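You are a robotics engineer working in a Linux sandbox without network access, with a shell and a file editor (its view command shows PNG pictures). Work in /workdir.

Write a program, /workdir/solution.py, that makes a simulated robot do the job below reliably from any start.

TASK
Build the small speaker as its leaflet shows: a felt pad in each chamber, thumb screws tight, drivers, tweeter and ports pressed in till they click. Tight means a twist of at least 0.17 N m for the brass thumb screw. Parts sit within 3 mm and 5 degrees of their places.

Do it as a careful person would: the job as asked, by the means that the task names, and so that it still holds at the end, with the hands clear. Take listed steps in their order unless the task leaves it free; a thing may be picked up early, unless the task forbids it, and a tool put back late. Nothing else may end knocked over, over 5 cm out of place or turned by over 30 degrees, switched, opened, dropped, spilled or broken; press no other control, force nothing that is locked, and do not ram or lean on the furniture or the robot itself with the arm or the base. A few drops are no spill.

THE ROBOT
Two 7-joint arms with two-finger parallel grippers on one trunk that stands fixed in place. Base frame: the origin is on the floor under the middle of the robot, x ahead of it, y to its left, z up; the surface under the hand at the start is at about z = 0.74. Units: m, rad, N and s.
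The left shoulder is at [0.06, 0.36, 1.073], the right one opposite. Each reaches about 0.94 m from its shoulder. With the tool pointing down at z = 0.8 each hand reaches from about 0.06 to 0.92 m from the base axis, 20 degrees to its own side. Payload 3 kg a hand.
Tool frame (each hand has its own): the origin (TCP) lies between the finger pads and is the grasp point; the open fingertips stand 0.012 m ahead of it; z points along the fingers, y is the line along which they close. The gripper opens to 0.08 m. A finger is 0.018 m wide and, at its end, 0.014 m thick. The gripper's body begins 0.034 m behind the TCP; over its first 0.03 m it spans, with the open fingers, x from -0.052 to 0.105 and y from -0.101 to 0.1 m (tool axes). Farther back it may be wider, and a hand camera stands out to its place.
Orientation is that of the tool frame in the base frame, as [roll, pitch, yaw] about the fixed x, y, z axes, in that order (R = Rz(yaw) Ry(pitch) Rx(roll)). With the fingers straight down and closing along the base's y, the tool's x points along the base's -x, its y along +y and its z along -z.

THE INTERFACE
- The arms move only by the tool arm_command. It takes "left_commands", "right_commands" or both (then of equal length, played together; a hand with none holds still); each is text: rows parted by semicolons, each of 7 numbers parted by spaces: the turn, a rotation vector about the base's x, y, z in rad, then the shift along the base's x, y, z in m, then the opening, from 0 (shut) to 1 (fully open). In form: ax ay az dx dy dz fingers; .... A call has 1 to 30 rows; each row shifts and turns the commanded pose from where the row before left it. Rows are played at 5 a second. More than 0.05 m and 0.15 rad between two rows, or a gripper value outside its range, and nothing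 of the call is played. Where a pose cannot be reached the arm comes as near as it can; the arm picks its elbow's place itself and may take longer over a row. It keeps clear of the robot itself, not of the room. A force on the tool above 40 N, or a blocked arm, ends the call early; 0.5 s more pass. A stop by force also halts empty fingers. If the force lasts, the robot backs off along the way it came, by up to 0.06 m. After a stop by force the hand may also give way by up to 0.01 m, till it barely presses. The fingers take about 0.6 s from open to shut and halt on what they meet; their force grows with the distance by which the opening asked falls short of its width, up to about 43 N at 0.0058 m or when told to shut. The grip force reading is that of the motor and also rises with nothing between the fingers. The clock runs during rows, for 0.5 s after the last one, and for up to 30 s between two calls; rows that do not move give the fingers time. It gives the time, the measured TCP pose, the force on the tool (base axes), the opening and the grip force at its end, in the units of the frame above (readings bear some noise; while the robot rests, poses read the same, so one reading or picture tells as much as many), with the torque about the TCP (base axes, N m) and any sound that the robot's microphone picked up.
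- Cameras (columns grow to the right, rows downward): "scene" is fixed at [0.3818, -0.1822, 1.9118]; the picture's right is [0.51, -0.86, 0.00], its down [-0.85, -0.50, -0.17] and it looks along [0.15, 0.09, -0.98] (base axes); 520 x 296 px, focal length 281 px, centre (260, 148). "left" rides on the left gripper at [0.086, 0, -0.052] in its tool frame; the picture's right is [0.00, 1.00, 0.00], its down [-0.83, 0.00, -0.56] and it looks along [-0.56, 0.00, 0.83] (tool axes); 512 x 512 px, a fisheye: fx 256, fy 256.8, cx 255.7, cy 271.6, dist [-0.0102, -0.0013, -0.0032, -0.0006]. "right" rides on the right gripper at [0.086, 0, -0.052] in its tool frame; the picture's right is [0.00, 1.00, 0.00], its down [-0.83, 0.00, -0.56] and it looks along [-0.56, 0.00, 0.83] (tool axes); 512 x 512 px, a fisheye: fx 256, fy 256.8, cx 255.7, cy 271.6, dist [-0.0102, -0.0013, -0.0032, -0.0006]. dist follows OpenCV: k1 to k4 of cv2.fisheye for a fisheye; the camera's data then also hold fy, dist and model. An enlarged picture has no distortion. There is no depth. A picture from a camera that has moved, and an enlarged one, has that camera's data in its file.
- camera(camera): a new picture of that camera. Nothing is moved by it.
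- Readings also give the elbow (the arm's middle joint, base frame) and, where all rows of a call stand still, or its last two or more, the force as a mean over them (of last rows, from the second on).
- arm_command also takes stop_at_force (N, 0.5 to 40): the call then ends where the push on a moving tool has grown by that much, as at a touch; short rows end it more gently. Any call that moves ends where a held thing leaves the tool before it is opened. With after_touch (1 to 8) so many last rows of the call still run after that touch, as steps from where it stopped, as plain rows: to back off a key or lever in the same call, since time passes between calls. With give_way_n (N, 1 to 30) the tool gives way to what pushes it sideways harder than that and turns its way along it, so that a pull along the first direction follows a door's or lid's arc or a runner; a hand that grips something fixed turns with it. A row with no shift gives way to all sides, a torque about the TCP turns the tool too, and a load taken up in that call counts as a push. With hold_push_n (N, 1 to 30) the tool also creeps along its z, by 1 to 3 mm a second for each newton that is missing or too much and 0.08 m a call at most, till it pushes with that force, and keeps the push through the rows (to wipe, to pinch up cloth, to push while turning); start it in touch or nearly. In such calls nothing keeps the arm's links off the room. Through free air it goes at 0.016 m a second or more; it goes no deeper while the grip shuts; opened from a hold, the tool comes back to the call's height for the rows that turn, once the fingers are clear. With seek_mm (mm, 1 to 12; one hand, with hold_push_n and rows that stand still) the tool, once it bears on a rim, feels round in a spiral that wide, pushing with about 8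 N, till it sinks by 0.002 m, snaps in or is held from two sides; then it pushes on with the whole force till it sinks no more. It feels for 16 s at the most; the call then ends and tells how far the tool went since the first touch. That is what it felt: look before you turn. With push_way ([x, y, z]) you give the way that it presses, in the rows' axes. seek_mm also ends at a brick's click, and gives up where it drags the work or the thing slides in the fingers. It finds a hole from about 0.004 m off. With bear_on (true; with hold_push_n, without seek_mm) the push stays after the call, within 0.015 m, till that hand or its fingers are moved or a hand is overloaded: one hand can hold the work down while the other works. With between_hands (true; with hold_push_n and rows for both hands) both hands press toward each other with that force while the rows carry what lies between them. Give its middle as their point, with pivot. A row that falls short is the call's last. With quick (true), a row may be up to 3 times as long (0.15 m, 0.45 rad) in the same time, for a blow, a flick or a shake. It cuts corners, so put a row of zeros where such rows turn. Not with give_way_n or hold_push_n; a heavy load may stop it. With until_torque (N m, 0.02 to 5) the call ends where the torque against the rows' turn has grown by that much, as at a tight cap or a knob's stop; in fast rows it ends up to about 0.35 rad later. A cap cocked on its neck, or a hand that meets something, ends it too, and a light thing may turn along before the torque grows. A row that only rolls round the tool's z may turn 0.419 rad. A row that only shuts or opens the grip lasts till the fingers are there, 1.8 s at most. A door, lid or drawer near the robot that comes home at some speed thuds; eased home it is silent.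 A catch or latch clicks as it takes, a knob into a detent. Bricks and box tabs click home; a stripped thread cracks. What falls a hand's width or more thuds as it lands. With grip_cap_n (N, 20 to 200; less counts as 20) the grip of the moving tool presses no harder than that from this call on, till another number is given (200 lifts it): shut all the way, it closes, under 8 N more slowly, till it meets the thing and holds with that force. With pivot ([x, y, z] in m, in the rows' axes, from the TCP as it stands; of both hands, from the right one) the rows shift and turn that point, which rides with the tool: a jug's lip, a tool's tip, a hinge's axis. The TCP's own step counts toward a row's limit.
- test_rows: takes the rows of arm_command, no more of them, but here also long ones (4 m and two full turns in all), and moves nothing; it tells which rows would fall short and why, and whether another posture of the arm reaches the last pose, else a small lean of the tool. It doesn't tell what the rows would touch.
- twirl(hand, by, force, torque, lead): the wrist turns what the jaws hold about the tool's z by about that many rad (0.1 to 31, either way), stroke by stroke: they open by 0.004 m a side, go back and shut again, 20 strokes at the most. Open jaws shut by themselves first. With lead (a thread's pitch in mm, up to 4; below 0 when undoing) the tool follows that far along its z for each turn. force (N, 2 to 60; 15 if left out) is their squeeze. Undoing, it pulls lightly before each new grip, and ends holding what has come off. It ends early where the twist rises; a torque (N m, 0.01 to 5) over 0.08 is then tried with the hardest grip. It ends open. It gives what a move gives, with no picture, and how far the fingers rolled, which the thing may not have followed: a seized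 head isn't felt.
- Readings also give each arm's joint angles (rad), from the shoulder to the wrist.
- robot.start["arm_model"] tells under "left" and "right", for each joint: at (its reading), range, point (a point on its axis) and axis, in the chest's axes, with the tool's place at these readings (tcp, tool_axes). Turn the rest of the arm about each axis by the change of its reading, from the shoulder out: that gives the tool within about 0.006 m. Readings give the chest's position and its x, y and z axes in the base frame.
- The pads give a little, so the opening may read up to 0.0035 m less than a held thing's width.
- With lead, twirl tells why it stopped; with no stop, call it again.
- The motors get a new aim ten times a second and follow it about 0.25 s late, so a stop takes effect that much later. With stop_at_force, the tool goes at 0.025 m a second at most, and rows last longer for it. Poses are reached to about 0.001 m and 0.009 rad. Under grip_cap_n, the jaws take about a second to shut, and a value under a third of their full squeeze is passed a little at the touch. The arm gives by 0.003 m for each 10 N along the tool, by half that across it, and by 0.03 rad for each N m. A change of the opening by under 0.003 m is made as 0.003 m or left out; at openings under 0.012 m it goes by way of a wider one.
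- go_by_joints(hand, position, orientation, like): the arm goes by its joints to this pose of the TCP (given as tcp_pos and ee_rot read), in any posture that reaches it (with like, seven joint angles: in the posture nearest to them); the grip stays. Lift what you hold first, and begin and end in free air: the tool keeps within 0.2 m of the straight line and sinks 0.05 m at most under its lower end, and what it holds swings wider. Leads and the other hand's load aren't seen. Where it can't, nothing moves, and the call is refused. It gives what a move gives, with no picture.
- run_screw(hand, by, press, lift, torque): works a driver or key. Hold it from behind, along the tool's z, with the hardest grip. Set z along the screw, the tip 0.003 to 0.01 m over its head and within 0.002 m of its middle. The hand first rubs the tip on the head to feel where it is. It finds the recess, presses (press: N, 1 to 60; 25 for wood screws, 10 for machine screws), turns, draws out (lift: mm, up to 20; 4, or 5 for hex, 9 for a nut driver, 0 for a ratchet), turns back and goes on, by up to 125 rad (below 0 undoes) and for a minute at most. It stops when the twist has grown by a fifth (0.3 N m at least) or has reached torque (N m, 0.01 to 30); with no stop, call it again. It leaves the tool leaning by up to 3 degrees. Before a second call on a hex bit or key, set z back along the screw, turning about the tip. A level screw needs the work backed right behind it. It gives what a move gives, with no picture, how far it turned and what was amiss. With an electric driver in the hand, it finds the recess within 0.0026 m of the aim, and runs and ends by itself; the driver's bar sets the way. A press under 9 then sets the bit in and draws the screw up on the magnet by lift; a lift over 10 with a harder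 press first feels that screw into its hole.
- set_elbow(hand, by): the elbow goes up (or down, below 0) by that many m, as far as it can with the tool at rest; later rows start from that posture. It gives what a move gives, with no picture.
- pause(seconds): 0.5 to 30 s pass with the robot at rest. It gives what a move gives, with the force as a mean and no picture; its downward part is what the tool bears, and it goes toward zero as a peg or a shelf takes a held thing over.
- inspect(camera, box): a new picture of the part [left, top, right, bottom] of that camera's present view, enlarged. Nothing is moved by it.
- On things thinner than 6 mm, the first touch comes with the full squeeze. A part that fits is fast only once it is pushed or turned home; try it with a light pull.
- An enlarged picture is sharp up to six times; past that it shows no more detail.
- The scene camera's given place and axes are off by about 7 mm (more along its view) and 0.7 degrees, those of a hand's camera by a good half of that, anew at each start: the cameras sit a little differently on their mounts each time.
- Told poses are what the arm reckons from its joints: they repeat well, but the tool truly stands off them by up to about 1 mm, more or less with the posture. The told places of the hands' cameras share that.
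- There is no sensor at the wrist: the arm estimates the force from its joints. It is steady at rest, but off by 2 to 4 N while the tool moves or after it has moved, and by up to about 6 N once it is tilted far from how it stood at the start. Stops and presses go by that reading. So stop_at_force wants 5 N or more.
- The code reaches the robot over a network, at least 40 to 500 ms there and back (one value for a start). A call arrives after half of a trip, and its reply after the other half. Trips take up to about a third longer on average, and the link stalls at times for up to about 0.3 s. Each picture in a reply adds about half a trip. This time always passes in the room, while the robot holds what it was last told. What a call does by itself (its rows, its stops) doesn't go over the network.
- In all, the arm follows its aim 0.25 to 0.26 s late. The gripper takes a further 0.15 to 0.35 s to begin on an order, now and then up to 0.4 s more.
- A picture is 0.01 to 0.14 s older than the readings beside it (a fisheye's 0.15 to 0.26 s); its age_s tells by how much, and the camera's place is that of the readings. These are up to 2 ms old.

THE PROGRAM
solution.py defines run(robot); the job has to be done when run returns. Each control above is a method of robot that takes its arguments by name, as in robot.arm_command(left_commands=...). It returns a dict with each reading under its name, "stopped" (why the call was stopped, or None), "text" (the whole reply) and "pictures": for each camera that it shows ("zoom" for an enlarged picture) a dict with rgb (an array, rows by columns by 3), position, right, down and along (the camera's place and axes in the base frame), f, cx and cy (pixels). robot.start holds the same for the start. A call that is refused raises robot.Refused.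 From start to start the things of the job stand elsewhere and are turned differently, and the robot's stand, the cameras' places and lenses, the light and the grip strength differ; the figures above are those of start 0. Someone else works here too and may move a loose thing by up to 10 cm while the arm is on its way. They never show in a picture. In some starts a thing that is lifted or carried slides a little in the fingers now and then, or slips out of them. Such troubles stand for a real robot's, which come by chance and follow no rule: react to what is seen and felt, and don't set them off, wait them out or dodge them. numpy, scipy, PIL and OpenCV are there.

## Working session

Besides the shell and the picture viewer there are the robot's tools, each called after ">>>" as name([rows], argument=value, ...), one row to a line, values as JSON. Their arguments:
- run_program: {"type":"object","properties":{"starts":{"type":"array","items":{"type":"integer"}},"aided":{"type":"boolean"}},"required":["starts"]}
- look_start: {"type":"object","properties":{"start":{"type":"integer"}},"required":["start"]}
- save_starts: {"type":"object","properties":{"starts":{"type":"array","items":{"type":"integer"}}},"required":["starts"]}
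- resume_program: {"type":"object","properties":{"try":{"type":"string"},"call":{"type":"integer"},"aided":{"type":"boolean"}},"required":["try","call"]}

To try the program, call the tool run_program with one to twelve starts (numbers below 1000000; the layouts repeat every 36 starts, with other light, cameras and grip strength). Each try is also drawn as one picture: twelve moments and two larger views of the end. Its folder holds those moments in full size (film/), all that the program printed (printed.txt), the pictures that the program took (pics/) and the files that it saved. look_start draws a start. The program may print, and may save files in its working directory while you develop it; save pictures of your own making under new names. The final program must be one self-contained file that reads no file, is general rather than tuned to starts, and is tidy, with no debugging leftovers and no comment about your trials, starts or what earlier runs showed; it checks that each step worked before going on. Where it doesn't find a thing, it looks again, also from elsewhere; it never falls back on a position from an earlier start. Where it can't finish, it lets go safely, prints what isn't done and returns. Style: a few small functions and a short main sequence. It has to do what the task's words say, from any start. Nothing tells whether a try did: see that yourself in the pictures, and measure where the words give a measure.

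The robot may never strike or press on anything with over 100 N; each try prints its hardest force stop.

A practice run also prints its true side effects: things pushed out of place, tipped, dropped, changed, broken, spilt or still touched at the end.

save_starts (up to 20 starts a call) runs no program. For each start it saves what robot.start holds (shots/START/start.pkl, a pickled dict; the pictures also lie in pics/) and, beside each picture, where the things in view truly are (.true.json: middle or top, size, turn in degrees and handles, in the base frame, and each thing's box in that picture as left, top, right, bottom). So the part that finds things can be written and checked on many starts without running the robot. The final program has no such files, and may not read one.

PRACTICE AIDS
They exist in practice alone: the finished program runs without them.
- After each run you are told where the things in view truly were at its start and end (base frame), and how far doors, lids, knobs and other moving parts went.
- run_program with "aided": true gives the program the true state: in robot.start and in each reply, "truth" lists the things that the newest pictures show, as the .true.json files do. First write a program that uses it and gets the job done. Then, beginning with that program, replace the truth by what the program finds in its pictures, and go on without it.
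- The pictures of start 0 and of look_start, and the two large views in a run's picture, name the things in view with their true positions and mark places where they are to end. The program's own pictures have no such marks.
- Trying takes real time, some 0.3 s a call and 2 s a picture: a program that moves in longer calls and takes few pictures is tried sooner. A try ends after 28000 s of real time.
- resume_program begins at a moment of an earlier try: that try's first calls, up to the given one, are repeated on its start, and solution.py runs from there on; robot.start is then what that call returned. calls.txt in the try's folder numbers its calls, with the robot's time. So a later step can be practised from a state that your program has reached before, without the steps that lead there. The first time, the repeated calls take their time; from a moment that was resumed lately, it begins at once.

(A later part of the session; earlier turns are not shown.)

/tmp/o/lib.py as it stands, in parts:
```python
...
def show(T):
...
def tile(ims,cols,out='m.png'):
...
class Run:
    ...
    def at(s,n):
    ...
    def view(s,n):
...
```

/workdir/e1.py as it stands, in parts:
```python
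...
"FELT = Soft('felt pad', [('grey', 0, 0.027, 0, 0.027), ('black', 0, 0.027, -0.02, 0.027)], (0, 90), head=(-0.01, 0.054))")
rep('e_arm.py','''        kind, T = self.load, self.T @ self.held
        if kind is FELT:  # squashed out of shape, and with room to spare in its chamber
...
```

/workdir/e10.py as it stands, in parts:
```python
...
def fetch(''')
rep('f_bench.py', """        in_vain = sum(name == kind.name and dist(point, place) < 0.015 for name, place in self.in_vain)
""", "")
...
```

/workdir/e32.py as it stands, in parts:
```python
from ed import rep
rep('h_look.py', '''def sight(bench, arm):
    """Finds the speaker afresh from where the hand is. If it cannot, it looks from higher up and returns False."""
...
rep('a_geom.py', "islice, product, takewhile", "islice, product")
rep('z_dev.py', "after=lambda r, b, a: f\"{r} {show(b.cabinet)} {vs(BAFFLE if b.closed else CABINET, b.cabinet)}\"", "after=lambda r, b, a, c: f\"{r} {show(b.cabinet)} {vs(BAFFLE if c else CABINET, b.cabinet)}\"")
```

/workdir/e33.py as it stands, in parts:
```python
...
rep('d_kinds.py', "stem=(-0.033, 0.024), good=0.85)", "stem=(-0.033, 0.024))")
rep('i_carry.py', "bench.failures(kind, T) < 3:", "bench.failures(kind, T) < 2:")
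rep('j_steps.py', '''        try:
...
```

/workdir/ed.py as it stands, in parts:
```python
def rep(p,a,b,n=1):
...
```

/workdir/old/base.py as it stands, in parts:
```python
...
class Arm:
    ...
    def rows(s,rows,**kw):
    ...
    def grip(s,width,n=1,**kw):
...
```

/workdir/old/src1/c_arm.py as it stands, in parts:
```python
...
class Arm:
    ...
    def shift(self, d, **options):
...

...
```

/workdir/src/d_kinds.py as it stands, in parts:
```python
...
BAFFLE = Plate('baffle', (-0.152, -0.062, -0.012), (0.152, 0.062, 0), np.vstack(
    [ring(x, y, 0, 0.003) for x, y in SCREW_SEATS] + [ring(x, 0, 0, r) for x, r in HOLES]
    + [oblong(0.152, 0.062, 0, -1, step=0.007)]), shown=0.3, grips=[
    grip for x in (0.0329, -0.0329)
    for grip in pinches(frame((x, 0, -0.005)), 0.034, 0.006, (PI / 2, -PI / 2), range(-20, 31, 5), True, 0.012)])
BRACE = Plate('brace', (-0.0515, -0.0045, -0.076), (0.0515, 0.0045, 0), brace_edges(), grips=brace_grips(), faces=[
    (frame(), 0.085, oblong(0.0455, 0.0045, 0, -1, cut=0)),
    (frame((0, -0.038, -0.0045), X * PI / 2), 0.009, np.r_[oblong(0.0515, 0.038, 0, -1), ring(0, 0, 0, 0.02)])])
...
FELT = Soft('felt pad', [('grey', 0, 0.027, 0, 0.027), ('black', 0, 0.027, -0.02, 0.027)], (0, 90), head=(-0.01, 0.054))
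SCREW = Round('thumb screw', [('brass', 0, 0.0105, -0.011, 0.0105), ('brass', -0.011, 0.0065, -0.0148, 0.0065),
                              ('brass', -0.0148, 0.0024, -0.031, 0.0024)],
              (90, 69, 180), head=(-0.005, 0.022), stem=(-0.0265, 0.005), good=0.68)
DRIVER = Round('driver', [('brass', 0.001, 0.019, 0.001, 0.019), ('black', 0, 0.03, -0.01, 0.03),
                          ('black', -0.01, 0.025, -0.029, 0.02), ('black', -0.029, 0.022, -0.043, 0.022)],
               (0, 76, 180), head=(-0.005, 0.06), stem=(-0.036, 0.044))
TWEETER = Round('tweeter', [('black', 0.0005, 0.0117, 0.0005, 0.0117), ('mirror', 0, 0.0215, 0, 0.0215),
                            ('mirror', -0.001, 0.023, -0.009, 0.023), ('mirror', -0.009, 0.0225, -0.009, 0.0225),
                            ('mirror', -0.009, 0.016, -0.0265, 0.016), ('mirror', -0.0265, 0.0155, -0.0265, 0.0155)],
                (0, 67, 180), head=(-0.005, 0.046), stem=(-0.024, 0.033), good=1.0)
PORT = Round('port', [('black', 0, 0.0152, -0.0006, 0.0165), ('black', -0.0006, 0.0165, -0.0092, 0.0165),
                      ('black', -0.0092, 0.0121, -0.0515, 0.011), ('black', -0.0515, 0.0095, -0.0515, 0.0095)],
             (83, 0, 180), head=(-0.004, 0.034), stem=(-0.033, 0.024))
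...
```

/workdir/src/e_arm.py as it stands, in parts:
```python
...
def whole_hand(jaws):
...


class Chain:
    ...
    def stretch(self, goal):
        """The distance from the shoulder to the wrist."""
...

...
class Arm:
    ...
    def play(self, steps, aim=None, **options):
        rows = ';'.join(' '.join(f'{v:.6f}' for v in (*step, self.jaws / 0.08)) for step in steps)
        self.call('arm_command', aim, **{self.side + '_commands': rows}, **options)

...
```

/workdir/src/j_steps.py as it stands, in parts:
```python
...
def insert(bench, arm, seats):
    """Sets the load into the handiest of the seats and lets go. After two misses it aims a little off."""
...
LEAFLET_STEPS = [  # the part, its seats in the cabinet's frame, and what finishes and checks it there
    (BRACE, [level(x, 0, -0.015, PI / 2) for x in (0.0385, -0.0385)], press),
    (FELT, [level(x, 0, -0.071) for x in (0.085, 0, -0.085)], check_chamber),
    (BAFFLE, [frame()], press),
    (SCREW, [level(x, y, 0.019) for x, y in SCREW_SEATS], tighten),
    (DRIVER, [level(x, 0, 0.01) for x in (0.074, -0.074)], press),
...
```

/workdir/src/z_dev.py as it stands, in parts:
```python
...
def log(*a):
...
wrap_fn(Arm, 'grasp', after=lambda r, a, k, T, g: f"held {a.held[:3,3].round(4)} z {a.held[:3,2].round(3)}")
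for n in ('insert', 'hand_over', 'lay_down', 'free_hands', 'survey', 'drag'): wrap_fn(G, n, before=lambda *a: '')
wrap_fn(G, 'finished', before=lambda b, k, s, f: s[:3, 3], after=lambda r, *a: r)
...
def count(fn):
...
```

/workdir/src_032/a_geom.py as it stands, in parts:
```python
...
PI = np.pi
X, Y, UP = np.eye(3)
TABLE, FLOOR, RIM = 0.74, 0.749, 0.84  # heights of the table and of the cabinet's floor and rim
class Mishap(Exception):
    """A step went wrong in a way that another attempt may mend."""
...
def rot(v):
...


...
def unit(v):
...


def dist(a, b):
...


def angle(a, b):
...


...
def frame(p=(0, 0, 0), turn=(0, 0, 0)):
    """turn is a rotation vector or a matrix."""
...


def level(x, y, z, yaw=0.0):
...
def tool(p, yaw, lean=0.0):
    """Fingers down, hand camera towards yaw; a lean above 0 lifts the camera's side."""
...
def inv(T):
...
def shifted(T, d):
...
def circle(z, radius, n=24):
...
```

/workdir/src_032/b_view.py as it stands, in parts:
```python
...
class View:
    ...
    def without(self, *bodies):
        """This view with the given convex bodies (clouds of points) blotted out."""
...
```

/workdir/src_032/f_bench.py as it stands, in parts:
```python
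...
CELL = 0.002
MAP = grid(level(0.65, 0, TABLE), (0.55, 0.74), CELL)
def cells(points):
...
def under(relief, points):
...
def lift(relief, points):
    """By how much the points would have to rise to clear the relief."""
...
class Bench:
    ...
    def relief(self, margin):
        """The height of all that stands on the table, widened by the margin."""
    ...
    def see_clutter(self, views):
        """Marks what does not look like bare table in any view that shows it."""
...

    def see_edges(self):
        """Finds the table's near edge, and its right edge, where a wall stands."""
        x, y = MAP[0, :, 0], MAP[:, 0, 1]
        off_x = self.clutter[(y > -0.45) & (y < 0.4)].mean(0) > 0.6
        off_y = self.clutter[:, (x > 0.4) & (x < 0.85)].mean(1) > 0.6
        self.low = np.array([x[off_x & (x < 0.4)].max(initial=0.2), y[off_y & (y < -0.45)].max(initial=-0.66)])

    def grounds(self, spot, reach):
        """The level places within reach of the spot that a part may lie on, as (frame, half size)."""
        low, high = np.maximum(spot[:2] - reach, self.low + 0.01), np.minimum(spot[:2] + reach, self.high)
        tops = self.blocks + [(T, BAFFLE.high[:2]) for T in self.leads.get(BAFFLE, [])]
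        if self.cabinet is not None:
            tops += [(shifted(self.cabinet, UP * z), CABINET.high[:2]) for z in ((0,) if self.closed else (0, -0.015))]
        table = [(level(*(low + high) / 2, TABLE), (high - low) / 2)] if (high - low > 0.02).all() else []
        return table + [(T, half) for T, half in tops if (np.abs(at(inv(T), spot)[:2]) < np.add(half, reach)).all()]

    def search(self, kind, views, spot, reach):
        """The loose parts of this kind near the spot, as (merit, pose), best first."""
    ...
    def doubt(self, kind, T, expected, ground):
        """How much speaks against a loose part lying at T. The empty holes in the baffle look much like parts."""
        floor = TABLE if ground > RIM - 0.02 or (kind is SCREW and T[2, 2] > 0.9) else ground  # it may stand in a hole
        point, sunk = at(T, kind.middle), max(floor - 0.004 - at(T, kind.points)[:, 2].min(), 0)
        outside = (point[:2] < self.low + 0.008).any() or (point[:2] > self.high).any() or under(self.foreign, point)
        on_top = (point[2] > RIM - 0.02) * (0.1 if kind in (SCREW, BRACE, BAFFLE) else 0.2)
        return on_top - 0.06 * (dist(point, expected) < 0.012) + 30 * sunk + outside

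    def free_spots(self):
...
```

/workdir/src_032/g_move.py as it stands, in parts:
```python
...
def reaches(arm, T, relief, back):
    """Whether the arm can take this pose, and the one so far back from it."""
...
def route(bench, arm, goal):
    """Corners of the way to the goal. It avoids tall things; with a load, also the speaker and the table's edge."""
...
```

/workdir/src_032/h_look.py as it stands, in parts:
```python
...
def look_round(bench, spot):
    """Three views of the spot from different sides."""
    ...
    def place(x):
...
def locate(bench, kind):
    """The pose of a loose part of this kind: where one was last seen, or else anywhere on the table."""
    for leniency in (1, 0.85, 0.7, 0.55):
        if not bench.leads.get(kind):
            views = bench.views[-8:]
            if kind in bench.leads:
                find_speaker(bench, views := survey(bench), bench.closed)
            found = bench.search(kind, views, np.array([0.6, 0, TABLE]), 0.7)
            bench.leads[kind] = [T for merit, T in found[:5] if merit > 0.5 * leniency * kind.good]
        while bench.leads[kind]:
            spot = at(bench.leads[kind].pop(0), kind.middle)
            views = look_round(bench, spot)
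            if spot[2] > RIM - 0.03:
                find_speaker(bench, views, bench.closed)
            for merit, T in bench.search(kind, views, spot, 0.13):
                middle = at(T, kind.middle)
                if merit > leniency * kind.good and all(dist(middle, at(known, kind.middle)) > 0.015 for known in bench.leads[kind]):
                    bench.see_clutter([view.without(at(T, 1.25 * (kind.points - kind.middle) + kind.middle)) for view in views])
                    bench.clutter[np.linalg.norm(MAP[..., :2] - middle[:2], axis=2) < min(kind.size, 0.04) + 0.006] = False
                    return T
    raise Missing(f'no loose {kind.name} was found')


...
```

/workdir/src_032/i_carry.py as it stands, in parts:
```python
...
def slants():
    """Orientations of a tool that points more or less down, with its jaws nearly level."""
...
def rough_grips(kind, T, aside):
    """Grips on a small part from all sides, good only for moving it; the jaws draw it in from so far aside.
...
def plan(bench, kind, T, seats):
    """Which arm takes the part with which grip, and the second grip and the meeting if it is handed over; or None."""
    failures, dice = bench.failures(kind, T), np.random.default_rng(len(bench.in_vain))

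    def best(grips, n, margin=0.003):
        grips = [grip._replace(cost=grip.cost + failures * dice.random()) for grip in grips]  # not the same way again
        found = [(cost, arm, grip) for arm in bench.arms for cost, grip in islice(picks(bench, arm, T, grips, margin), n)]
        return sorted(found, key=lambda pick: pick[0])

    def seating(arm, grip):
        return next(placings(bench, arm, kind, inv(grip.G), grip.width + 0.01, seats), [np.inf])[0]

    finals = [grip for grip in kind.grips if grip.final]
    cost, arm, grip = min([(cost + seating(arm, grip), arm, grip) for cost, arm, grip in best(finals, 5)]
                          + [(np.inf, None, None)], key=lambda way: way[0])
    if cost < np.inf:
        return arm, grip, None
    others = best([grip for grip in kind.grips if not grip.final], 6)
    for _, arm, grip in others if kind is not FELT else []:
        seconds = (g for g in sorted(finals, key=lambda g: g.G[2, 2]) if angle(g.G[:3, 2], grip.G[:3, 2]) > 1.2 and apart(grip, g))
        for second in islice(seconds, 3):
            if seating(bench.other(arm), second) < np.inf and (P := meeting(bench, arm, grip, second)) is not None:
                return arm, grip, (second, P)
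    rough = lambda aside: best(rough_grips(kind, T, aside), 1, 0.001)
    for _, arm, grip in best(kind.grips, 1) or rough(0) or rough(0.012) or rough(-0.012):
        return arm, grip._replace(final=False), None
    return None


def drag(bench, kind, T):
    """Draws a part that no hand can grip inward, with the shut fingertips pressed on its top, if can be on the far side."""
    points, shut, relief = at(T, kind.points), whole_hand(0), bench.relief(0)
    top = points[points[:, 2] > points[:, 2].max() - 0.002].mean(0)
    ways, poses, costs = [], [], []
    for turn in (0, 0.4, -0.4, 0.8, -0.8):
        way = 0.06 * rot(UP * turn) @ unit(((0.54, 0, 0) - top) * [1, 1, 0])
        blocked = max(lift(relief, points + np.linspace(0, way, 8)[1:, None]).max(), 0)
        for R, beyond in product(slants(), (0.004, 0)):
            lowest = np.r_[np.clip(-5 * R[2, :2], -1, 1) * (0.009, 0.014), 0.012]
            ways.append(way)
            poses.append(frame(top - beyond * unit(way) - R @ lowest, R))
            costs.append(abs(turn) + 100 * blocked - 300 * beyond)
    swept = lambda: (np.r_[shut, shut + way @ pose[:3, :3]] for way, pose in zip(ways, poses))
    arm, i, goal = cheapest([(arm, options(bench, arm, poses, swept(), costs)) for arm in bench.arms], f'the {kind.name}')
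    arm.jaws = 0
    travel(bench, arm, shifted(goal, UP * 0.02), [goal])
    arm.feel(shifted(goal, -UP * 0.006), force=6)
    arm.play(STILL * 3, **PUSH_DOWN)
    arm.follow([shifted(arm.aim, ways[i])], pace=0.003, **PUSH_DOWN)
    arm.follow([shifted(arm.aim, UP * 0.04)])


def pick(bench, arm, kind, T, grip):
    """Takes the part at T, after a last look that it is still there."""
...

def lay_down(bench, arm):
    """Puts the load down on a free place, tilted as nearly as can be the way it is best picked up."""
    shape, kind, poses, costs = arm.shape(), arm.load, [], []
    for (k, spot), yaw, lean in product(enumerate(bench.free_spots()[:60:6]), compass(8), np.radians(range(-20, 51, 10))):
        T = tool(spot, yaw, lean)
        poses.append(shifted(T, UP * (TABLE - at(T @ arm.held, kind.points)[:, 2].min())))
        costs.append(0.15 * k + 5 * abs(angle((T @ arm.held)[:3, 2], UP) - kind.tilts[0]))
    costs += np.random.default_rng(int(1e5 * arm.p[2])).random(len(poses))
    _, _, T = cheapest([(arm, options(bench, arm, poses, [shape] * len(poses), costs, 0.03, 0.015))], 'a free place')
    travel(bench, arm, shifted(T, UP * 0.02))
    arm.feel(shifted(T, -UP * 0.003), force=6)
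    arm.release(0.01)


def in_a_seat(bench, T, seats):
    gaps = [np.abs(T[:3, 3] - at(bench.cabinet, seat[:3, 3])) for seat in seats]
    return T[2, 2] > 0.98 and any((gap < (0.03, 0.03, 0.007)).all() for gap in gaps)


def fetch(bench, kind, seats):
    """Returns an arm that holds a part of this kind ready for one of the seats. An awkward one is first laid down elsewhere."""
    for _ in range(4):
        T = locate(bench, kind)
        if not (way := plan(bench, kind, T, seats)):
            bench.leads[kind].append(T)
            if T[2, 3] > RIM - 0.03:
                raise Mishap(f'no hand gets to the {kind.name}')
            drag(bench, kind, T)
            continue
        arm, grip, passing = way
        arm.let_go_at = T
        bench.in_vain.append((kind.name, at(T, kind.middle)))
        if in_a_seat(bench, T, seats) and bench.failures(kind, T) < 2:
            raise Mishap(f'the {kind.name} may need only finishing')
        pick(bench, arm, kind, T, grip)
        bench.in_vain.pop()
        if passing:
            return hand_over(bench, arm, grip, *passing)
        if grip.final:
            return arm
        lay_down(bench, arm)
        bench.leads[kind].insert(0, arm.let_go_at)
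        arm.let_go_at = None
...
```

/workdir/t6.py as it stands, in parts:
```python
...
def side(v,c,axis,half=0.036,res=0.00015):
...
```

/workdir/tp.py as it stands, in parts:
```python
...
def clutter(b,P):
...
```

```bash
cd /workdir && cat > t108.py <<'EOF'
from lib import *
rng=np.random.default_rng(int(sys.argv[1])); res={}; bad=[]
for s in [int(a) for a in sys.argv[2:]]:
    R=Run(32,s)
    for kind,seats,_ in LEAFLET_STEPS:
        if not isinstance(kind,Round): continue
        i=[i for i,l in enumerate(R.log) if l.startswith('> fetch ===== '+kind.name)][0]; n=int(R.log[i].split()[-1])
        p=np.array(re.search(r'\[(.*?)\]',[l for l in R.log[i:] if l.startswith('< locate')][0])[1].split(),float)
        b=R.at(n); b.clutter=b.clutter&(np.linalg.norm(MAP[...,:2]-p[:2],axis=2)>0.04); rel=b.relief(0)
        arm=b.arms[int(p[1]<0)]; arm.load=kind; arm.aim=tool(p,PI)
        corners=route(b,arm,tool(at(b.cabinet,seats[0][:3,3]),PI)); arm.load=None
        way=np.vstack([np.linspace(p,q,int(dist(p,q)/0.01)+2) for p,q in zip(corners,corners[1:])]); k=0
        for _ in range(300):
            xy=way[rng.integers(len(way))]+rng.normal(0,0.05,2)
            T=level(*xy,0,rng.uniform(0,2*PI))@frame(turn=Y*kind.tilts[int(kind in(DRIVER,TWEETER))])@frame(-kind.middle)
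            P=at(T,kind.points); h=under(rel,P)
            if h.max()>TABLE+0.001 or xy[0]<b.low[0]+0.02: continue
            T=shifted(T,UP*(h.max()-P[:,2].min())); w=plan(b,kind,T,seats); k+=1
            res.setdefault(kind.name,[]).append('NONE' if w is None else 'final' if w[1].final else 'pass' if w[2] else 'lay' if w[1].width else 'rough'); c=at(T,kind.middle)
            if w is None: bad.append((s,n,kind.name,T,b.clutter)); print(s,kind.name,'NONE',c.round(3),'in cab frame',at(inv(b.cabinet),c)[:2].round(3),flush=True)
            if k==4: break
for k,v in res.items(): print(k,{x:v.count(x) for x in set(v)})
pickle.dump(bad,open(f'bad{sys.argv[1]}.pkl','wb'))
EOF
export OMP_NUM_THREADS=1 OPENBLAS_NUM_THREADS=1; (time python t108.py 0 30 31 32 33 35) > o1.txt 2>&1 & (python t108.py 1 39 40 42 44 55 56) > o2.txt 2>&1; wait; cat o1.txt o2.txt
```

```text
35 thumb screw NONE [ 0.319 -0.09   0.751] in cab frame [0.116 0.09 ]
felt pad {'rough': 1, 'final': 19}
thumb screw {'rough': 12, 'NONE': 1, 'lay': 1, 'pass': 6}
driver {'rough': 3, 'final': 4, 'lay': 5, 'pass': 8}
tweeter {'rough': 4, 'final': 9, 'lay': 7}
port {'rough': 8, 'lay': 4, 'pass': 8}

real	6m44.093s
user	6m40.062s
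sys	0m0.231s
felt pad {'final': 18, 'rough': 6}
thumb screw {'pass': 12, 'rough': 12}
driver {'lay': 2, 'final': 10, 'pass': 10, 'rough': 2}
tweeter {'lay': 10, 'final': 8, 'pass': 2, 'rough': 4}
port {'lay': 2, 'pass': 14, 'rough': 8}
```

```bash
cd /workdir && cat > t109.py <<'EOF'
from lib import *
R=Run(32,33); seats=LEAFLET_STEPS[3][1]
ims=[]
for n in (354,361):
    b=R.at(n); rel=b.relief(0)
    T0=[T for T in b.leads[SCREW] if T[0,3]>0.88][0]; print(show(T0))
    c=cells(T0[:3,3]); im=np.clip((rel[c[1]-70:c[1]+70,c[0]-90:c[0]+50]-TABLE)*2000,0,255).astype(np.uint8); im=cv2.resize(np.dstack([im]*3),None,fx=4,fy=4,interpolation=0)
    for p in at(T0,SCREW.points): cv2.circle(im,tuple((4*((p[:2]-MAP[0,0,:2])/CELL-c+[90,70])+2).astype(int).tolist()),1,(255,200,0),-1)
    ims.append(im)
    tight=b.relief(0.001); arm=b.arms[1]
    for aside in (0,0.012,-0.012):
        gs=rough_grips(SCREW,T0,aside); rows=[]
        for g in gs:
            P=T0@g.G
            if angle(P[:3,2],-UP)<1.1 and arm.chain.stretch(P)<0.718:
                pts=at(P,whole_hand(g.jaws)); d=under(tight,pts)-pts[:,2]; 
                if d.max()<0.02: rows.append((d.max(),arm.chain.stretch(P),*pts[d.argmax()],*at(inv(P),pts[d.argmax()]),g.cost,P))
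        rows.sort(key=lambda r:r[0]); print(aside,len(gs),len(rows))
        for r in rows[:5]: print('   ',np.round(r[:-1],3),reaches(arm,shifted(r[-1],UP*max(r[0]+.0015,0)),tight,0.05))
tile(ims,2)
EOF
python t109.py
```

```text
[ 0.903  -0.21    0.7505] yaw 0.04 z [0.99 0.14 0.  ]
0 19440 95
    [ 0.006  0.676  0.853 -0.206  0.734  0.009  0.03   0.012  8.92 ] True
    [ 0.006  0.676  0.854 -0.206  0.734  0.009  0.03   0.012  8.476] True
    [ 0.006  0.675  0.846 -0.261  0.774 -0.022  0.031 -0.034  4.274] False
    [ 0.006  0.675  0.846 -0.261  0.774 -0.022  0.031 -0.034  4.339] False
    [ 0.007  0.669  0.856 -0.208  0.733  0.009  0.03   0.012  8.277] True
0.012 19440 62
    [ 0.011  0.675  0.843 -0.171  0.754 -0.011  0.05  -0.006  8.189] True
    [ 0.011  0.676  0.844 -0.171  0.754 -0.011  0.05  -0.006  8.189] True
    [ 0.011  0.681  0.761 -0.281  0.754  0.11   0.018 -0.053  8.949] True
    [ 0.011  0.7    0.83  -0.299  0.769  0.08   0.011 -0.038  6.702] True
    [ 0.011  0.7    0.83  -0.299  0.769  0.08   0.011 -0.038  6.702] True
-0.012 19440 63
    [ 0.007  0.718  0.891 -0.306  0.773  0.08   0.018 -0.038  5.282] False
    [ 0.008  0.675  0.861 -0.203  0.732  0.009  0.041  0.012  6.221] True
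    [ 0.008  0.676  0.862 -0.203  0.732  0.009  0.041  0.012  6.221] True
    [ 0.008  0.681  0.886 -0.273  0.772  0.011 -0.04  -0.015  6.304] True
    [ 0.008  0.714  0.831 -0.3    0.772  0.073 -0.018 -0.038  8.341] True
[ 0.9029 -0.2097  0.7505] yaw 0.06 z [0.987 0.16  0.   ]
0 19440 102
    [ 0.005  0.676  0.853 -0.207  0.735  0.009  0.03   0.012  8.771] True
    [ 0.005  0.676  0.854 -0.207  0.735  0.009  0.03   0.012  8.343] True
    [ 0.006  0.675  0.849 -0.269  0.774 -0.022  0.039 -0.034  4.123] False
    [ 0.006  0.675  0.849 -0.269  0.774 -0.022  0.039 -0.034  4.189] False
    [ 0.007  0.669  0.856 -0.208  0.733  0.009  0.03   0.012  8.146] True
0.012 19440 65
    [ 0.006  0.685  0.894 -0.297  0.774  0.022 -0.078 -0.034  7.727] True
    [ 0.011  0.675  0.843 -0.171  0.754 -0.011  0.05  -0.006  7.753] True
    [ 0.011  0.676  0.844 -0.171  0.753 -0.011  0.05  -0.006  8.039] True
    [ 0.011  0.7    0.83  -0.299  0.769  0.08   0.011 -0.038  7.214] True
    [ 0.011  0.7    0.83  -0.299  0.769  0.08   0.011 -0.038  7.214] True
-0.012 19440 62
    [ 0.005  0.682  0.853 -0.207  0.735  0.009  0.042  0.012  8.771] True
    [ 0.006  0.718  0.86  -0.229  0.734  0.009  0.048  0.012  5.284] False
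    [ 0.007  0.681  0.89  -0.279  0.773  0.011 -0.047 -0.015  6.155] True
    [ 0.007  0.681  0.889 -0.279  0.773  0.011 -0.047 -0.015  5.963] True
    [ 0.008  0.675  0.861 -0.203  0.732  0.009  0.041  0.012  6.077] True
```

View /workdir/m.png

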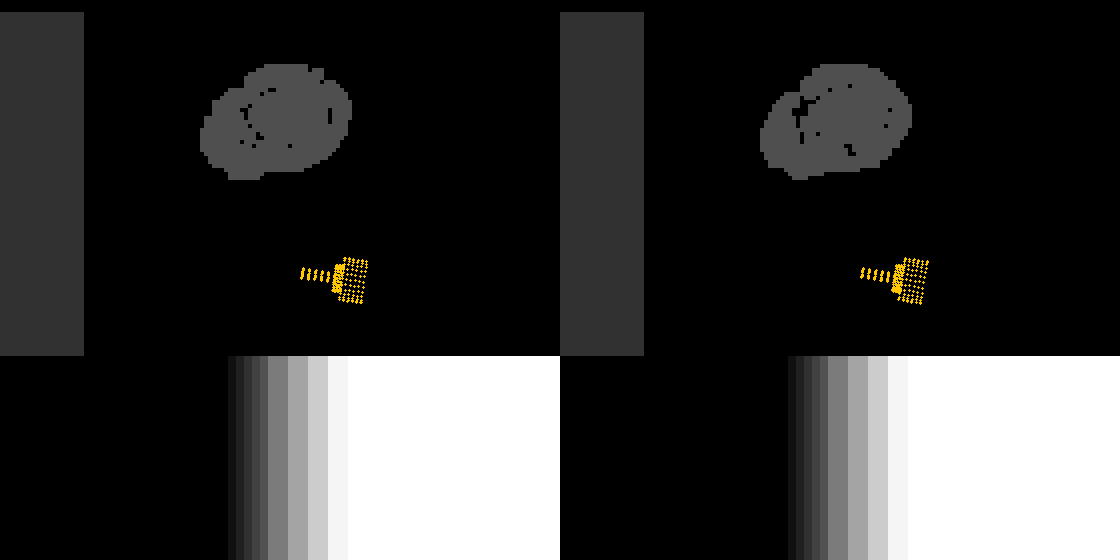

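```bash
cd /workdir && python - <<'EOF'
from ed import rep
rep('i_carry.py',"    finals = [grip for grip in kind.grips if grip.final]\n","    finals = [grip for grip in kind.grips if grip.final and seats]\n")
rep('i_carry.py','''    """Which arm takes the part with which grip, and the second grip and the meeting if it is handed over; or None."""
    failures''','''    """Which arm takes the part with which grip, and the second grip and the meeting if it is handed over; or None.

    Without seats, any grip that moves the part will do."""
    failures''')
rep('i_carry.py','''    """Draws a part that no hand can grip inward, with the shut fingertips pressed on its top, if can be on the far side."""
    points, shut, relief = at(T, kind.points), whole_hand(0), bench.relief(0)
    top = points[points[:, 2] > points[:, 2].max() - 0.002].mean(0)
    ways, poses, costs = [], [], []
    for turn in (0, 0.4, -0.4, 0.8, -0.8):
        way = 0.06 * rot(UP * turn) @ unit(((0.54, 0, 0) - top) * [1, 1, 0])
        blocked = max(lift(relief, points + np.linspace(0, way, 8)[1:, None]).max(), 0)
        for R, beyond in product(slants(), (0.004, 0)):
            lowest = np.r_[np.clip(-5 * R[2, :2], -1, 1) * (0.009, 0.014), 0.012]
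            ways.append(way)
            poses.append(frame(top - beyond * unit(way) - R @ lowest, R))
            costs.append(abs(turn) + 100 * blocked - 300 * beyond)
''','''    """Draws a part that no hand can grip inward and into the open, with the shut fingertips pressed on its top."""
    points, shut, relief, near = at(T, kind.points), whole_hand(0), bench.relief(0), bench.relief(0.06)
    top = points[points[:, 2] > points[:, 2].max() - 0.002].mean(0)
    blocked = lambda way: max(lift(relief, points + np.linspace(0, way, 8)[1:, None]).max(), 0)
    rated = [(100 * blocked(way) + 10 * lift(near, points + way) + 20 * dist((top + way)[:2], (0.54, 0)), way) for way in circle(0, 0.06, 16)]
    ways, poses, costs = [], [], []
    for (cost, way), R, beyond in product(sorted(rated, key=lambda pair: pair[0])[:5], slants(), (0.004, 0)):
        lowest = np.r_[np.clip(-5 * R[2, :2], -1, 1) * (0.009, 0.014), 0.012]
        ways.append(way)
        poses.append(frame(top - beyond * unit(way) - R @ lowest, R))
        costs.append(cost - 300 * beyond)
''')
rep('i_carry.py','''def in_a_seat(bench''','''def shift(bench, arm, kind, T, grip):
    """Takes the part at T to a free place."""
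    pick(bench, arm, kind, T, grip)
    lay_down(bench, arm)
    bench.mark(kind, arm.let_go_at, True)
    bench.leads.setdefault(kind, []).insert(0, arm.let_go_at)
    arm.let_go_at = None


def make_room(bench, spot):
    """Moves a loose part from beside the spot to a free place."""
    views = look_round(bench, spot)
    for kind in (DRIVER, PORT, TWEETER, FELT, SCREW):
        for merit, T in bench.search(kind, views, spot, 0.12):
            if merit > kind.good and 0.03 < dist(at(T, kind.middle), spot) < 0.12 and T[2, 3] < RIM - 0.03:
                bench.single_out(kind, T, views)
                if way := plan(bench, kind, T, []):
                    return shift(bench, way[0], kind, T, way[1])
                bench.mark(kind, T, True)
    raise Mishap('no room can be made for the hand')


def free_part(bench, kind, T):
    """Makes a part that no hand can grip easier to get at. It goes to the end of the queue."""
    try:
        if T[2, 3] > RIM - 0.03:
            raise Mishap(f'no hand gets to the {kind.name}')
        with suppress(Mishap):
            return drag(bench, kind, T)
        bench.mark(kind, T, True)
        make_room(bench, at(T, kind.middle))
    finally:
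        bench.leads[kind].append(T)


def in_a_seat(bench''')
rep('i_carry.py','''            bench.leads[kind].append(T)
            if T[2, 3] > RIM - 0.03:
                raise Mishap(f'no hand gets to the {kind.name}')
            drag(bench, kind, T)
            continue
''','''            free_part(bench, kind, T)
            continue
''')
rep('i_carry.py','''        lay_down(bench, arm)
        bench.leads[kind].insert(0, arm.let_go_at)
        arm.let_go_at = None
    raise''','''        set_aside(bench, arm)
    raise''')
rep('i_carry.py','''def shift(bench, arm, kind, T, grip):
    """Takes the part at T to a free place."""
    pick(bench, arm, kind, T, grip)
    lay_down(bench, arm)
    bench.mark''','''def set_aside(bench, arm):
    """Lays the load down and notes where it is."""
    kind = arm.load
    lay_down(bench, arm)
    bench.mark''')
rep('i_carry.py','''                    return shift(bench, way[0], kind, T, way[1])
''','''                    pick(bench, way[0], kind, T, way[1])
                    return set_aside(bench, way[0])
''')
rep('h_look.py','''                    bench.see_clutter([view.without(at(T, 1.25 * (kind.points - kind.middle) + kind.middle)) for view in views])
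                    bench.clutter[np.linalg.norm(MAP[..., :2] - middle[:2], axis=2) < min(kind.size, 0.04) + 0.006] = False
''','''                    bench.single_out(kind, T, views)
''')
rep('f_bench.py','''    def see_edges(self):''','''    def mark(self, kind, T, clutter):
        """Notes whether the place of the part at T counts as clutter."""
        self.clutter[np.linalg.norm(MAP[..., :2] - at(T, kind.middle)[:2], axis=2) < min(kind.size, 0.04) + 0.006] = clutter

    def single_out(self, kind, T, views):
        """Notes the clutter round the part at T, which is to be gripped."""
        self.see_clutter([view.without(at(T, 1.25 * (kind.points - kind.middle) + kind.middle)) for view in views])
        self.mark(kind, T, False)

    def see_edges(self):''')
rep('z_dev.py',"'survey', 'drag')","'survey', 'drag', 'make_room')")
EOF
cat > t110.py <<'EOF'
from lib import *
R=Run(32,33); seats=LEAFLET_STEPS[3][1]
b=R.at(354); T0=[T for T in b.leads[SCREW] if T[0,3]>0.88][0]; spot=at(T0,SCREW.middle)
views=[R.view(n) for n in (356,358,360)]
for kind in (DRIVER, PORT, TWEETER, FELT, SCREW):
    print(kind.name,[(round(m,2),at(T,kind.middle).round(3)) for m,T in b.search(kind,views,spot,0.12)[:3]])
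m,T=b.search(DRIVER,views,spot,0.12)[0]; b.mark(SCREW,T0,True); b.single_out(DRIVER,T,views); w=plan(b,DRIVER,T,[]); print(w and (w[0].side,w[1].width,np.degrees(angle((T@w[1].G)[:3,2],-UP))))
b.single_out(SCREW,T0,[]) ; b.clutter[np.linalg.norm(MAP[...,:2]-T[:2,3],axis=2)<0.06]=False
w=plan(b,SCREW,T0,seats); print(w and (w[0].side,w[1].width,w[1].cost,np.degrees(angle((T0@w[1].G)[:3,2],-UP)),w[2] is not None))
EOF
time python t110.py
```

```text
driver [(np.float64(1.26), array([ 0.845, -0.284,  0.762])), (np.float64(0.0), array([ 0.912, -0.146,  0.762])), (np.float64(0.0), array([ 0.947, -0.145,  0.767]))]
port [(np.float64(0.27), array([ 0.835, -0.289,  0.754])), (np.float64(-0.69), array([ 0.84 , -0.287,  0.734]))]
tweeter [(np.float64(0.45), array([ 0.837, -0.281,  0.755])), (np.float64(-0.05), array([ 0.884, -0.274,  0.76 ])), (np.float64(-0.45), array([ 0.873, -0.299,  0.76 ]))]
felt pad [(np.float64(-0.25), array([ 0.839, -0.268,  0.754])), (np.float64(-0.27), array([ 0.838, -0.291,  0.75 ]))]
thumb screw [(np.float64(1.12), array([ 0.887, -0.212,  0.75 ])), (np.float64(0.65), array([ 0.837, -0.279,  0.804]))]
('right', 0.06, np.float64(19.999999999999993))
('right', 0, np.float64(3.1506001116900837), np.float64(25.000000000000004), False)
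real	0m18.620s
user	0m18.606s
sys	0m0.224s
```

```bash
cd /workdir && python - <<'EOF'
from ed import rep
rep('i_carry.py','''    """Lays the load down and notes where it is."""
    kind = arm.load
    lay_down(bench, arm)
    bench.mark(kind, arm.let_go_at, True)
    bench.leads.setdefault(kind, []).insert(0, arm.let_go_at)
    arm.let_go_at = None
''','''    """Lays the load down, and notes and returns its pose there."""
    leads = bench.leads.setdefault(arm.load, [])
    lay_down(bench, arm)
    leads.insert(0, arm.let_go_at)
    arm.let_go_at = None
    return leads[0]
''')
rep('i_carry.py',"return set_aside(bench, way[0])","return bench.mark(kind, set_aside(bench, way[0]), True)")
EOF
cat mkres.sh; cat src/zz_res.py; ./mkres.sh 032 34 81 1; tail -16 solution.py | cut -c1-160; sed -n 80,84p runs/032_start34/calls.txt | cut -c1-150
```

```text
#!/bin/sh
# mkres.sh RUN START CALL [nsteps]: dev build that goes on from the saved state
cat > src/zz_res.py <<X
def dev_run(robot):
    st = pickle.load(open('/workdir/runs/$1_start$2/state_$3.pkl', 'rb'))
    now = robot.start; robot.start = st['start']
    bench = Bench([Arm(robot, 'left'), Arm(robot, 'right')])
    load_state(bench, st)
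    for a in bench.arms: a.note(robot.pause(seconds=0.5)); a.jaws = float(a.opening)
    n = ${4:-9}
    for kind, seats, finish in LEAFLET_STEPS:
        left = [s for s in seats if not any(k is kind and np.allclose(s, o) for k, o in bench.fitted)]
        if left and n:
            n -= 1
            if kind not in bench.leads and not bench.views: survey(bench)
            install(bench, kind, left, finish)
    print('done')
X
./build.sh dev res
def dev_run(robot):
    st = pickle.load(open('/workdir/runs/029_start19/state_302.pkl', 'rb'))
    now = robot.start; robot.start = st['start']
    bench = Bench([Arm(robot, 'left'), Arm(robot, 'right')])
    load_state(bench, st)
    for a in bench.arms: a.note(robot.pause(seconds=0.5)); a.jaws = float(a.opening)
    n = 1
    for kind, seats, finish in LEAFLET_STEPS:
        left = [s for s in seats if not any(k is kind and np.allclose(s, o) for k, o in bench.fitted)]
        if left and n:
            n -= 1
            if kind not in bench.leads and not bench.views: survey(bench)
            install(bench, kind, left, finish)
    print('done')
1916 solution.py
        log(traceback.format_exc()); print(traceback.format_exc()[-120:])
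dev_run = real_run
def dev_run(robot):
    st = pickle.load(open('/workdir/runs/032_start34/state_81.pkl', 'rb'))
    now = robot.start; robot.start = st['start']
    bench = Bench([Arm(robot, 'left'), Arm(robot, 'right')])
    load_state(bench, st)
    for a in bench.arms: a.note(robot.pause(seconds=0.5)); a.jaws = float(a.opening)
    n = 1
    for kind, seats, finish in LEAFLET_STEPS:
        left = [s for s in seats if not any(k is kind and np.allclose(s, o) for k, o in bench.fitted)]
        if left and n:
            n -= 1
            if kind not in bench.leads and not bench.views: survey(bench)
            install(bench, kind, left, finish)
    print('done')
80 283.1 s arm_command
81 286.1 s arm_command
82 291.2 s arm_command
83 292.5 s arm_command
84 293.3 s camera
```

```bash
cd /workdir && python - <<'EOF'
from ed import rep
rep('f_bench.py','''    def grounds(self, spot, reach):
''','''    def tops(self):
        """The low things that a part may lie on, as (top frame, half size)."""
        return self.blocks + [(T, BAFFLE.high[:2]) for T in self.leads.get(BAFFLE, [])]

    def grounds(self, spot, reach):
''')
rep('f_bench.py','''        tops = self.blocks + [(T, BAFFLE.high[:2]) for T in self.leads.get(BAFFLE, [])]
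''','''        tops = self.tops()
''')
rep('f_bench.py','''        return on_top - 0.06 * (dist(point, expected) < 0.012) + 30 * sunk + outside
''','''        buried = kind is BRACE and any((np.abs(at(inv(top), point) + UP) < (*half, 1)).all() for top, half in self.tops())
        return on_top - 0.06 * (dist(point, expected) < 0.012) + 30 * sunk + outside + buried
''')
EOF
cat > t111.py <<'EOF'
from lib import *
R=Run(32,34); b=R.at(81)
for ns,spot in (((102,104,106),(0.716,0.066,0.779)),):
    print([(round(m,2),at(T,BRACE.middle).round(3),np.degrees(angle(T[:3,2],UP)).round()) for m,T in b.search(BRACE,[R.view(n) for n in ns],np.array(spot),0.13)[:3]])
EOF
python t111.py; ./mkres.sh 032 34 81 1
```

```text
[(np.float64(0.51), array([0.713, 0.068, 0.783]), np.float64(88.0)), (np.float64(0.44), array([0.632, 0.001, 0.872]), np.float64(0.0)), (np.float64(0.41), array([0.627, 0.04 , 0.888]), np.float64(0.0))]
1921 solution.py
```

>>> resume_program(try="032_start34", call=81, aided=false)

```text
start 34: the program ran to its end; ended at 517 s after 90 calls; force stops 0; side effects: none; picture: runs/033_start34/film.png
truly, at the start (base frame, m): small speaker cabinet middle [0.588, 0.004, 0.79], turned -91.0 degrees; window brace middle [0.591, 0.355, 0.787], turned -77.0 degrees; window brace middle [0.642, 0.367, 0.787], turned -77.0 degrees; felt pad middle [0.433, 0.148, 0.75], turned -86.0 degrees; felt pad middle [0.744, 0.344, 0.75], turned -35.0 degrees; felt pad middle [0.361, 0.222, 0.75], turned -91.0 degrees; small baffle middle [0.752, 0.065, 0.768], turned -93.0 degrees; brass thumb screw middle [0.412, -0.103, 0.751], turned -58.0 degrees; brass thumb screw middle [0.483, -0.319, 0.751], turned -27.0 degrees; brass thumb screw middle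 [0.773, -0.131, 0.751], turned 58.0 degrees; brass thumb screw middle [0.323, -0.068, 0.751], turned 22.0 degrees; cone driver middle [0.533, -0.217, 0.762], turned 176.0 degrees; cone driver middle [0.592, -0.313, 0.762], turned 101.0 degrees; dome tweeter middle [0.658, -0.405, 0.753], turned 103.0 degrees; port tube middle [0.356, -0.257, 0.755], turned -153.0 degrees; port tube middle [0.838, -0.243, 0.755], turned -1.0 degrees
truly, at the end (base frame, m): small speaker cabinet middle [0.588, 0.004, 0.79], turned -91.0 degrees; window brace middle [0.715, 0.066, 0.778], turned -1.0 degrees; window brace middle [0.589, 0.043, 0.787], turned -1.0 degrees; felt pad middle [0.433, 0.148, 0.75], turned -86.0 degrees; felt pad middle [0.744, 0.344, 0.75], turned -35.0 degrees; felt pad middle [0.361, 0.222, 0.75], turned -91.0 degrees; small baffle middle [0.752, 0.065, 0.768], turned -93.0 degrees; brass thumb screw middle [0.412, -0.103, 0.751], turned -58.0 degrees; brass thumb screw middle [0.483, -0.319, 0.751], turned -27.0 degrees; brass thumb screw middle [0.773, -0.131, 0.751], turned 58.0 degrees; brass thumb screw middle [0.323, -0.068, 0.751], turned 22.0 degrees; cone driver middle [0.533, -0.217, 0.762], turned 176.0 degrees; cone driver middle [0.592, -0.313, 0.762], turned 101.0 degrees; dome tweeter middle [0.658, -0.405, 0.753], turned 103.0 degrees; port tube middle [0.356, -0.257, 0.755], turned -153.0 degrees; port tube middle [0.838, -0.243, 0.755], turned -1.0 degrees
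Trying again, as the right arm refused: 1.00125 is not a number from 0 to 1.
Trying again, as the right arm refused: 1.00125 is not a number from 0 to 1.
Trying again, as the right arm refused: 1.00125 is not a number from 0 to 1.
Trying again, as the right arm refused: 1.00125 is not a number from 0 to 1.
Trying again, as the right arm refused: 1.00125 is not a number from 0 to 1.
Trying again, as the right arm refused: 1.00125 is not a number from 0 to 1.
Trying again, as the right arm refused: 1.00125 is not a number from 0 to 1.
Trying again, as the right arm refused: 1.00125 is not a number from 0 to 1.
ABORT
```

```bash
cd /workdir && python - <<'EOF'
from ed import rep
rep('e_arm.py',"for v in (*step, self.jaws / 0.08))","for v in (*step, np.clip(self.jaws / 0.08, 0, 1)))")
EOF
./mkres.sh 032 34 81 1
```

```text
1921 solution.py
```

>>> resume_program(try="032_start34", call=81, aided=false)

```text
start 34: the program ran to its end; ended at 1827 s after 463 calls; force stops 0; side effects: cs brace0 is still touched; picture: runs/034_start34/film.png
truly, at the start (base frame, m): small speaker cabinet middle [0.588, 0.004, 0.79], turned -91.0 degrees; window brace middle [0.591, 0.355, 0.787], turned -77.0 degrees; window brace middle [0.642, 0.367, 0.787], turned -77.0 degrees; felt pad middle [0.433, 0.148, 0.75], turned -86.0 degrees; felt pad middle [0.744, 0.344, 0.75], turned -35.0 degrees; felt pad middle [0.361, 0.222, 0.75], turned -91.0 degrees; small baffle middle [0.752, 0.065, 0.768], turned -93.0 degrees; brass thumb screw middle [0.412, -0.103, 0.751], turned -58.0 degrees; brass thumb screw middle [0.483, -0.319, 0.751], turned -27.0 degrees; brass thumb screw middle [0.773, -0.131, 0.751], turned 58.0 degrees; brass thumb screw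 middle [0.323, -0.068, 0.751], turned 22.0 degrees; cone driver middle [0.533, -0.217, 0.762], turned 176.0 degrees; cone driver middle [0.592, -0.313, 0.762], turned 101.0 degrees; dome tweeter middle [0.658, -0.405, 0.753], turned 103.0 degrees; port tube middle [0.356, -0.257, 0.755], turned -153.0 degrees; port tube middle [0.838, -0.243, 0.755], turned -1.0 degrees
truly, at the end (base frame, m): small speaker cabinet middle [0.588, 0.004, 0.79], turned -91.0 degrees; window brace middle [0.589, -0.034, 0.787], turned -1.0 degrees; window brace middle [0.589, 0.043, 0.787], turned -1.0 degrees; felt pad middle [0.433, 0.148, 0.75], turned -86.0 degrees; felt pad middle [0.744, 0.344, 0.75], turned -35.0 degrees; felt pad middle [0.361, 0.222, 0.75], turned -91.0 degrees; small baffle middle [0.752, 0.065, 0.768], turned -93.0 degrees; brass thumb screw middle [0.412, -0.103, 0.751], turned -58.0 degrees; brass thumb screw middle [0.483, -0.319, 0.751], turned -27.0 degrees; brass thumb screw middle [0.773, -0.131, 0.751], turned 58.0 degrees; brass thumb screw middle [0.323, -0.068, 0.751], turned 22.0 degrees; cone driver middle [0.533, -0.217, 0.762], turned 176.0 degrees; cone driver middle [0.592, -0.313, 0.762], turned 101.0 degrees; dome tweeter middle [0.658, -0.405, 0.753], turned 103.0 degrees; port tube middle [0.356, -0.257, 0.755], turned -153.0 degrees; port tube middle [0.838, -0.243, 0.755], turned -1.0 degrees
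Trying again, as the grip on the brace failed.
Trying again, as the brace slipped out.
Trying again, as the brace is no longer there.
Trying again, as the brace is no longer there.
Trying again, as the brace is no longer there.
done
```

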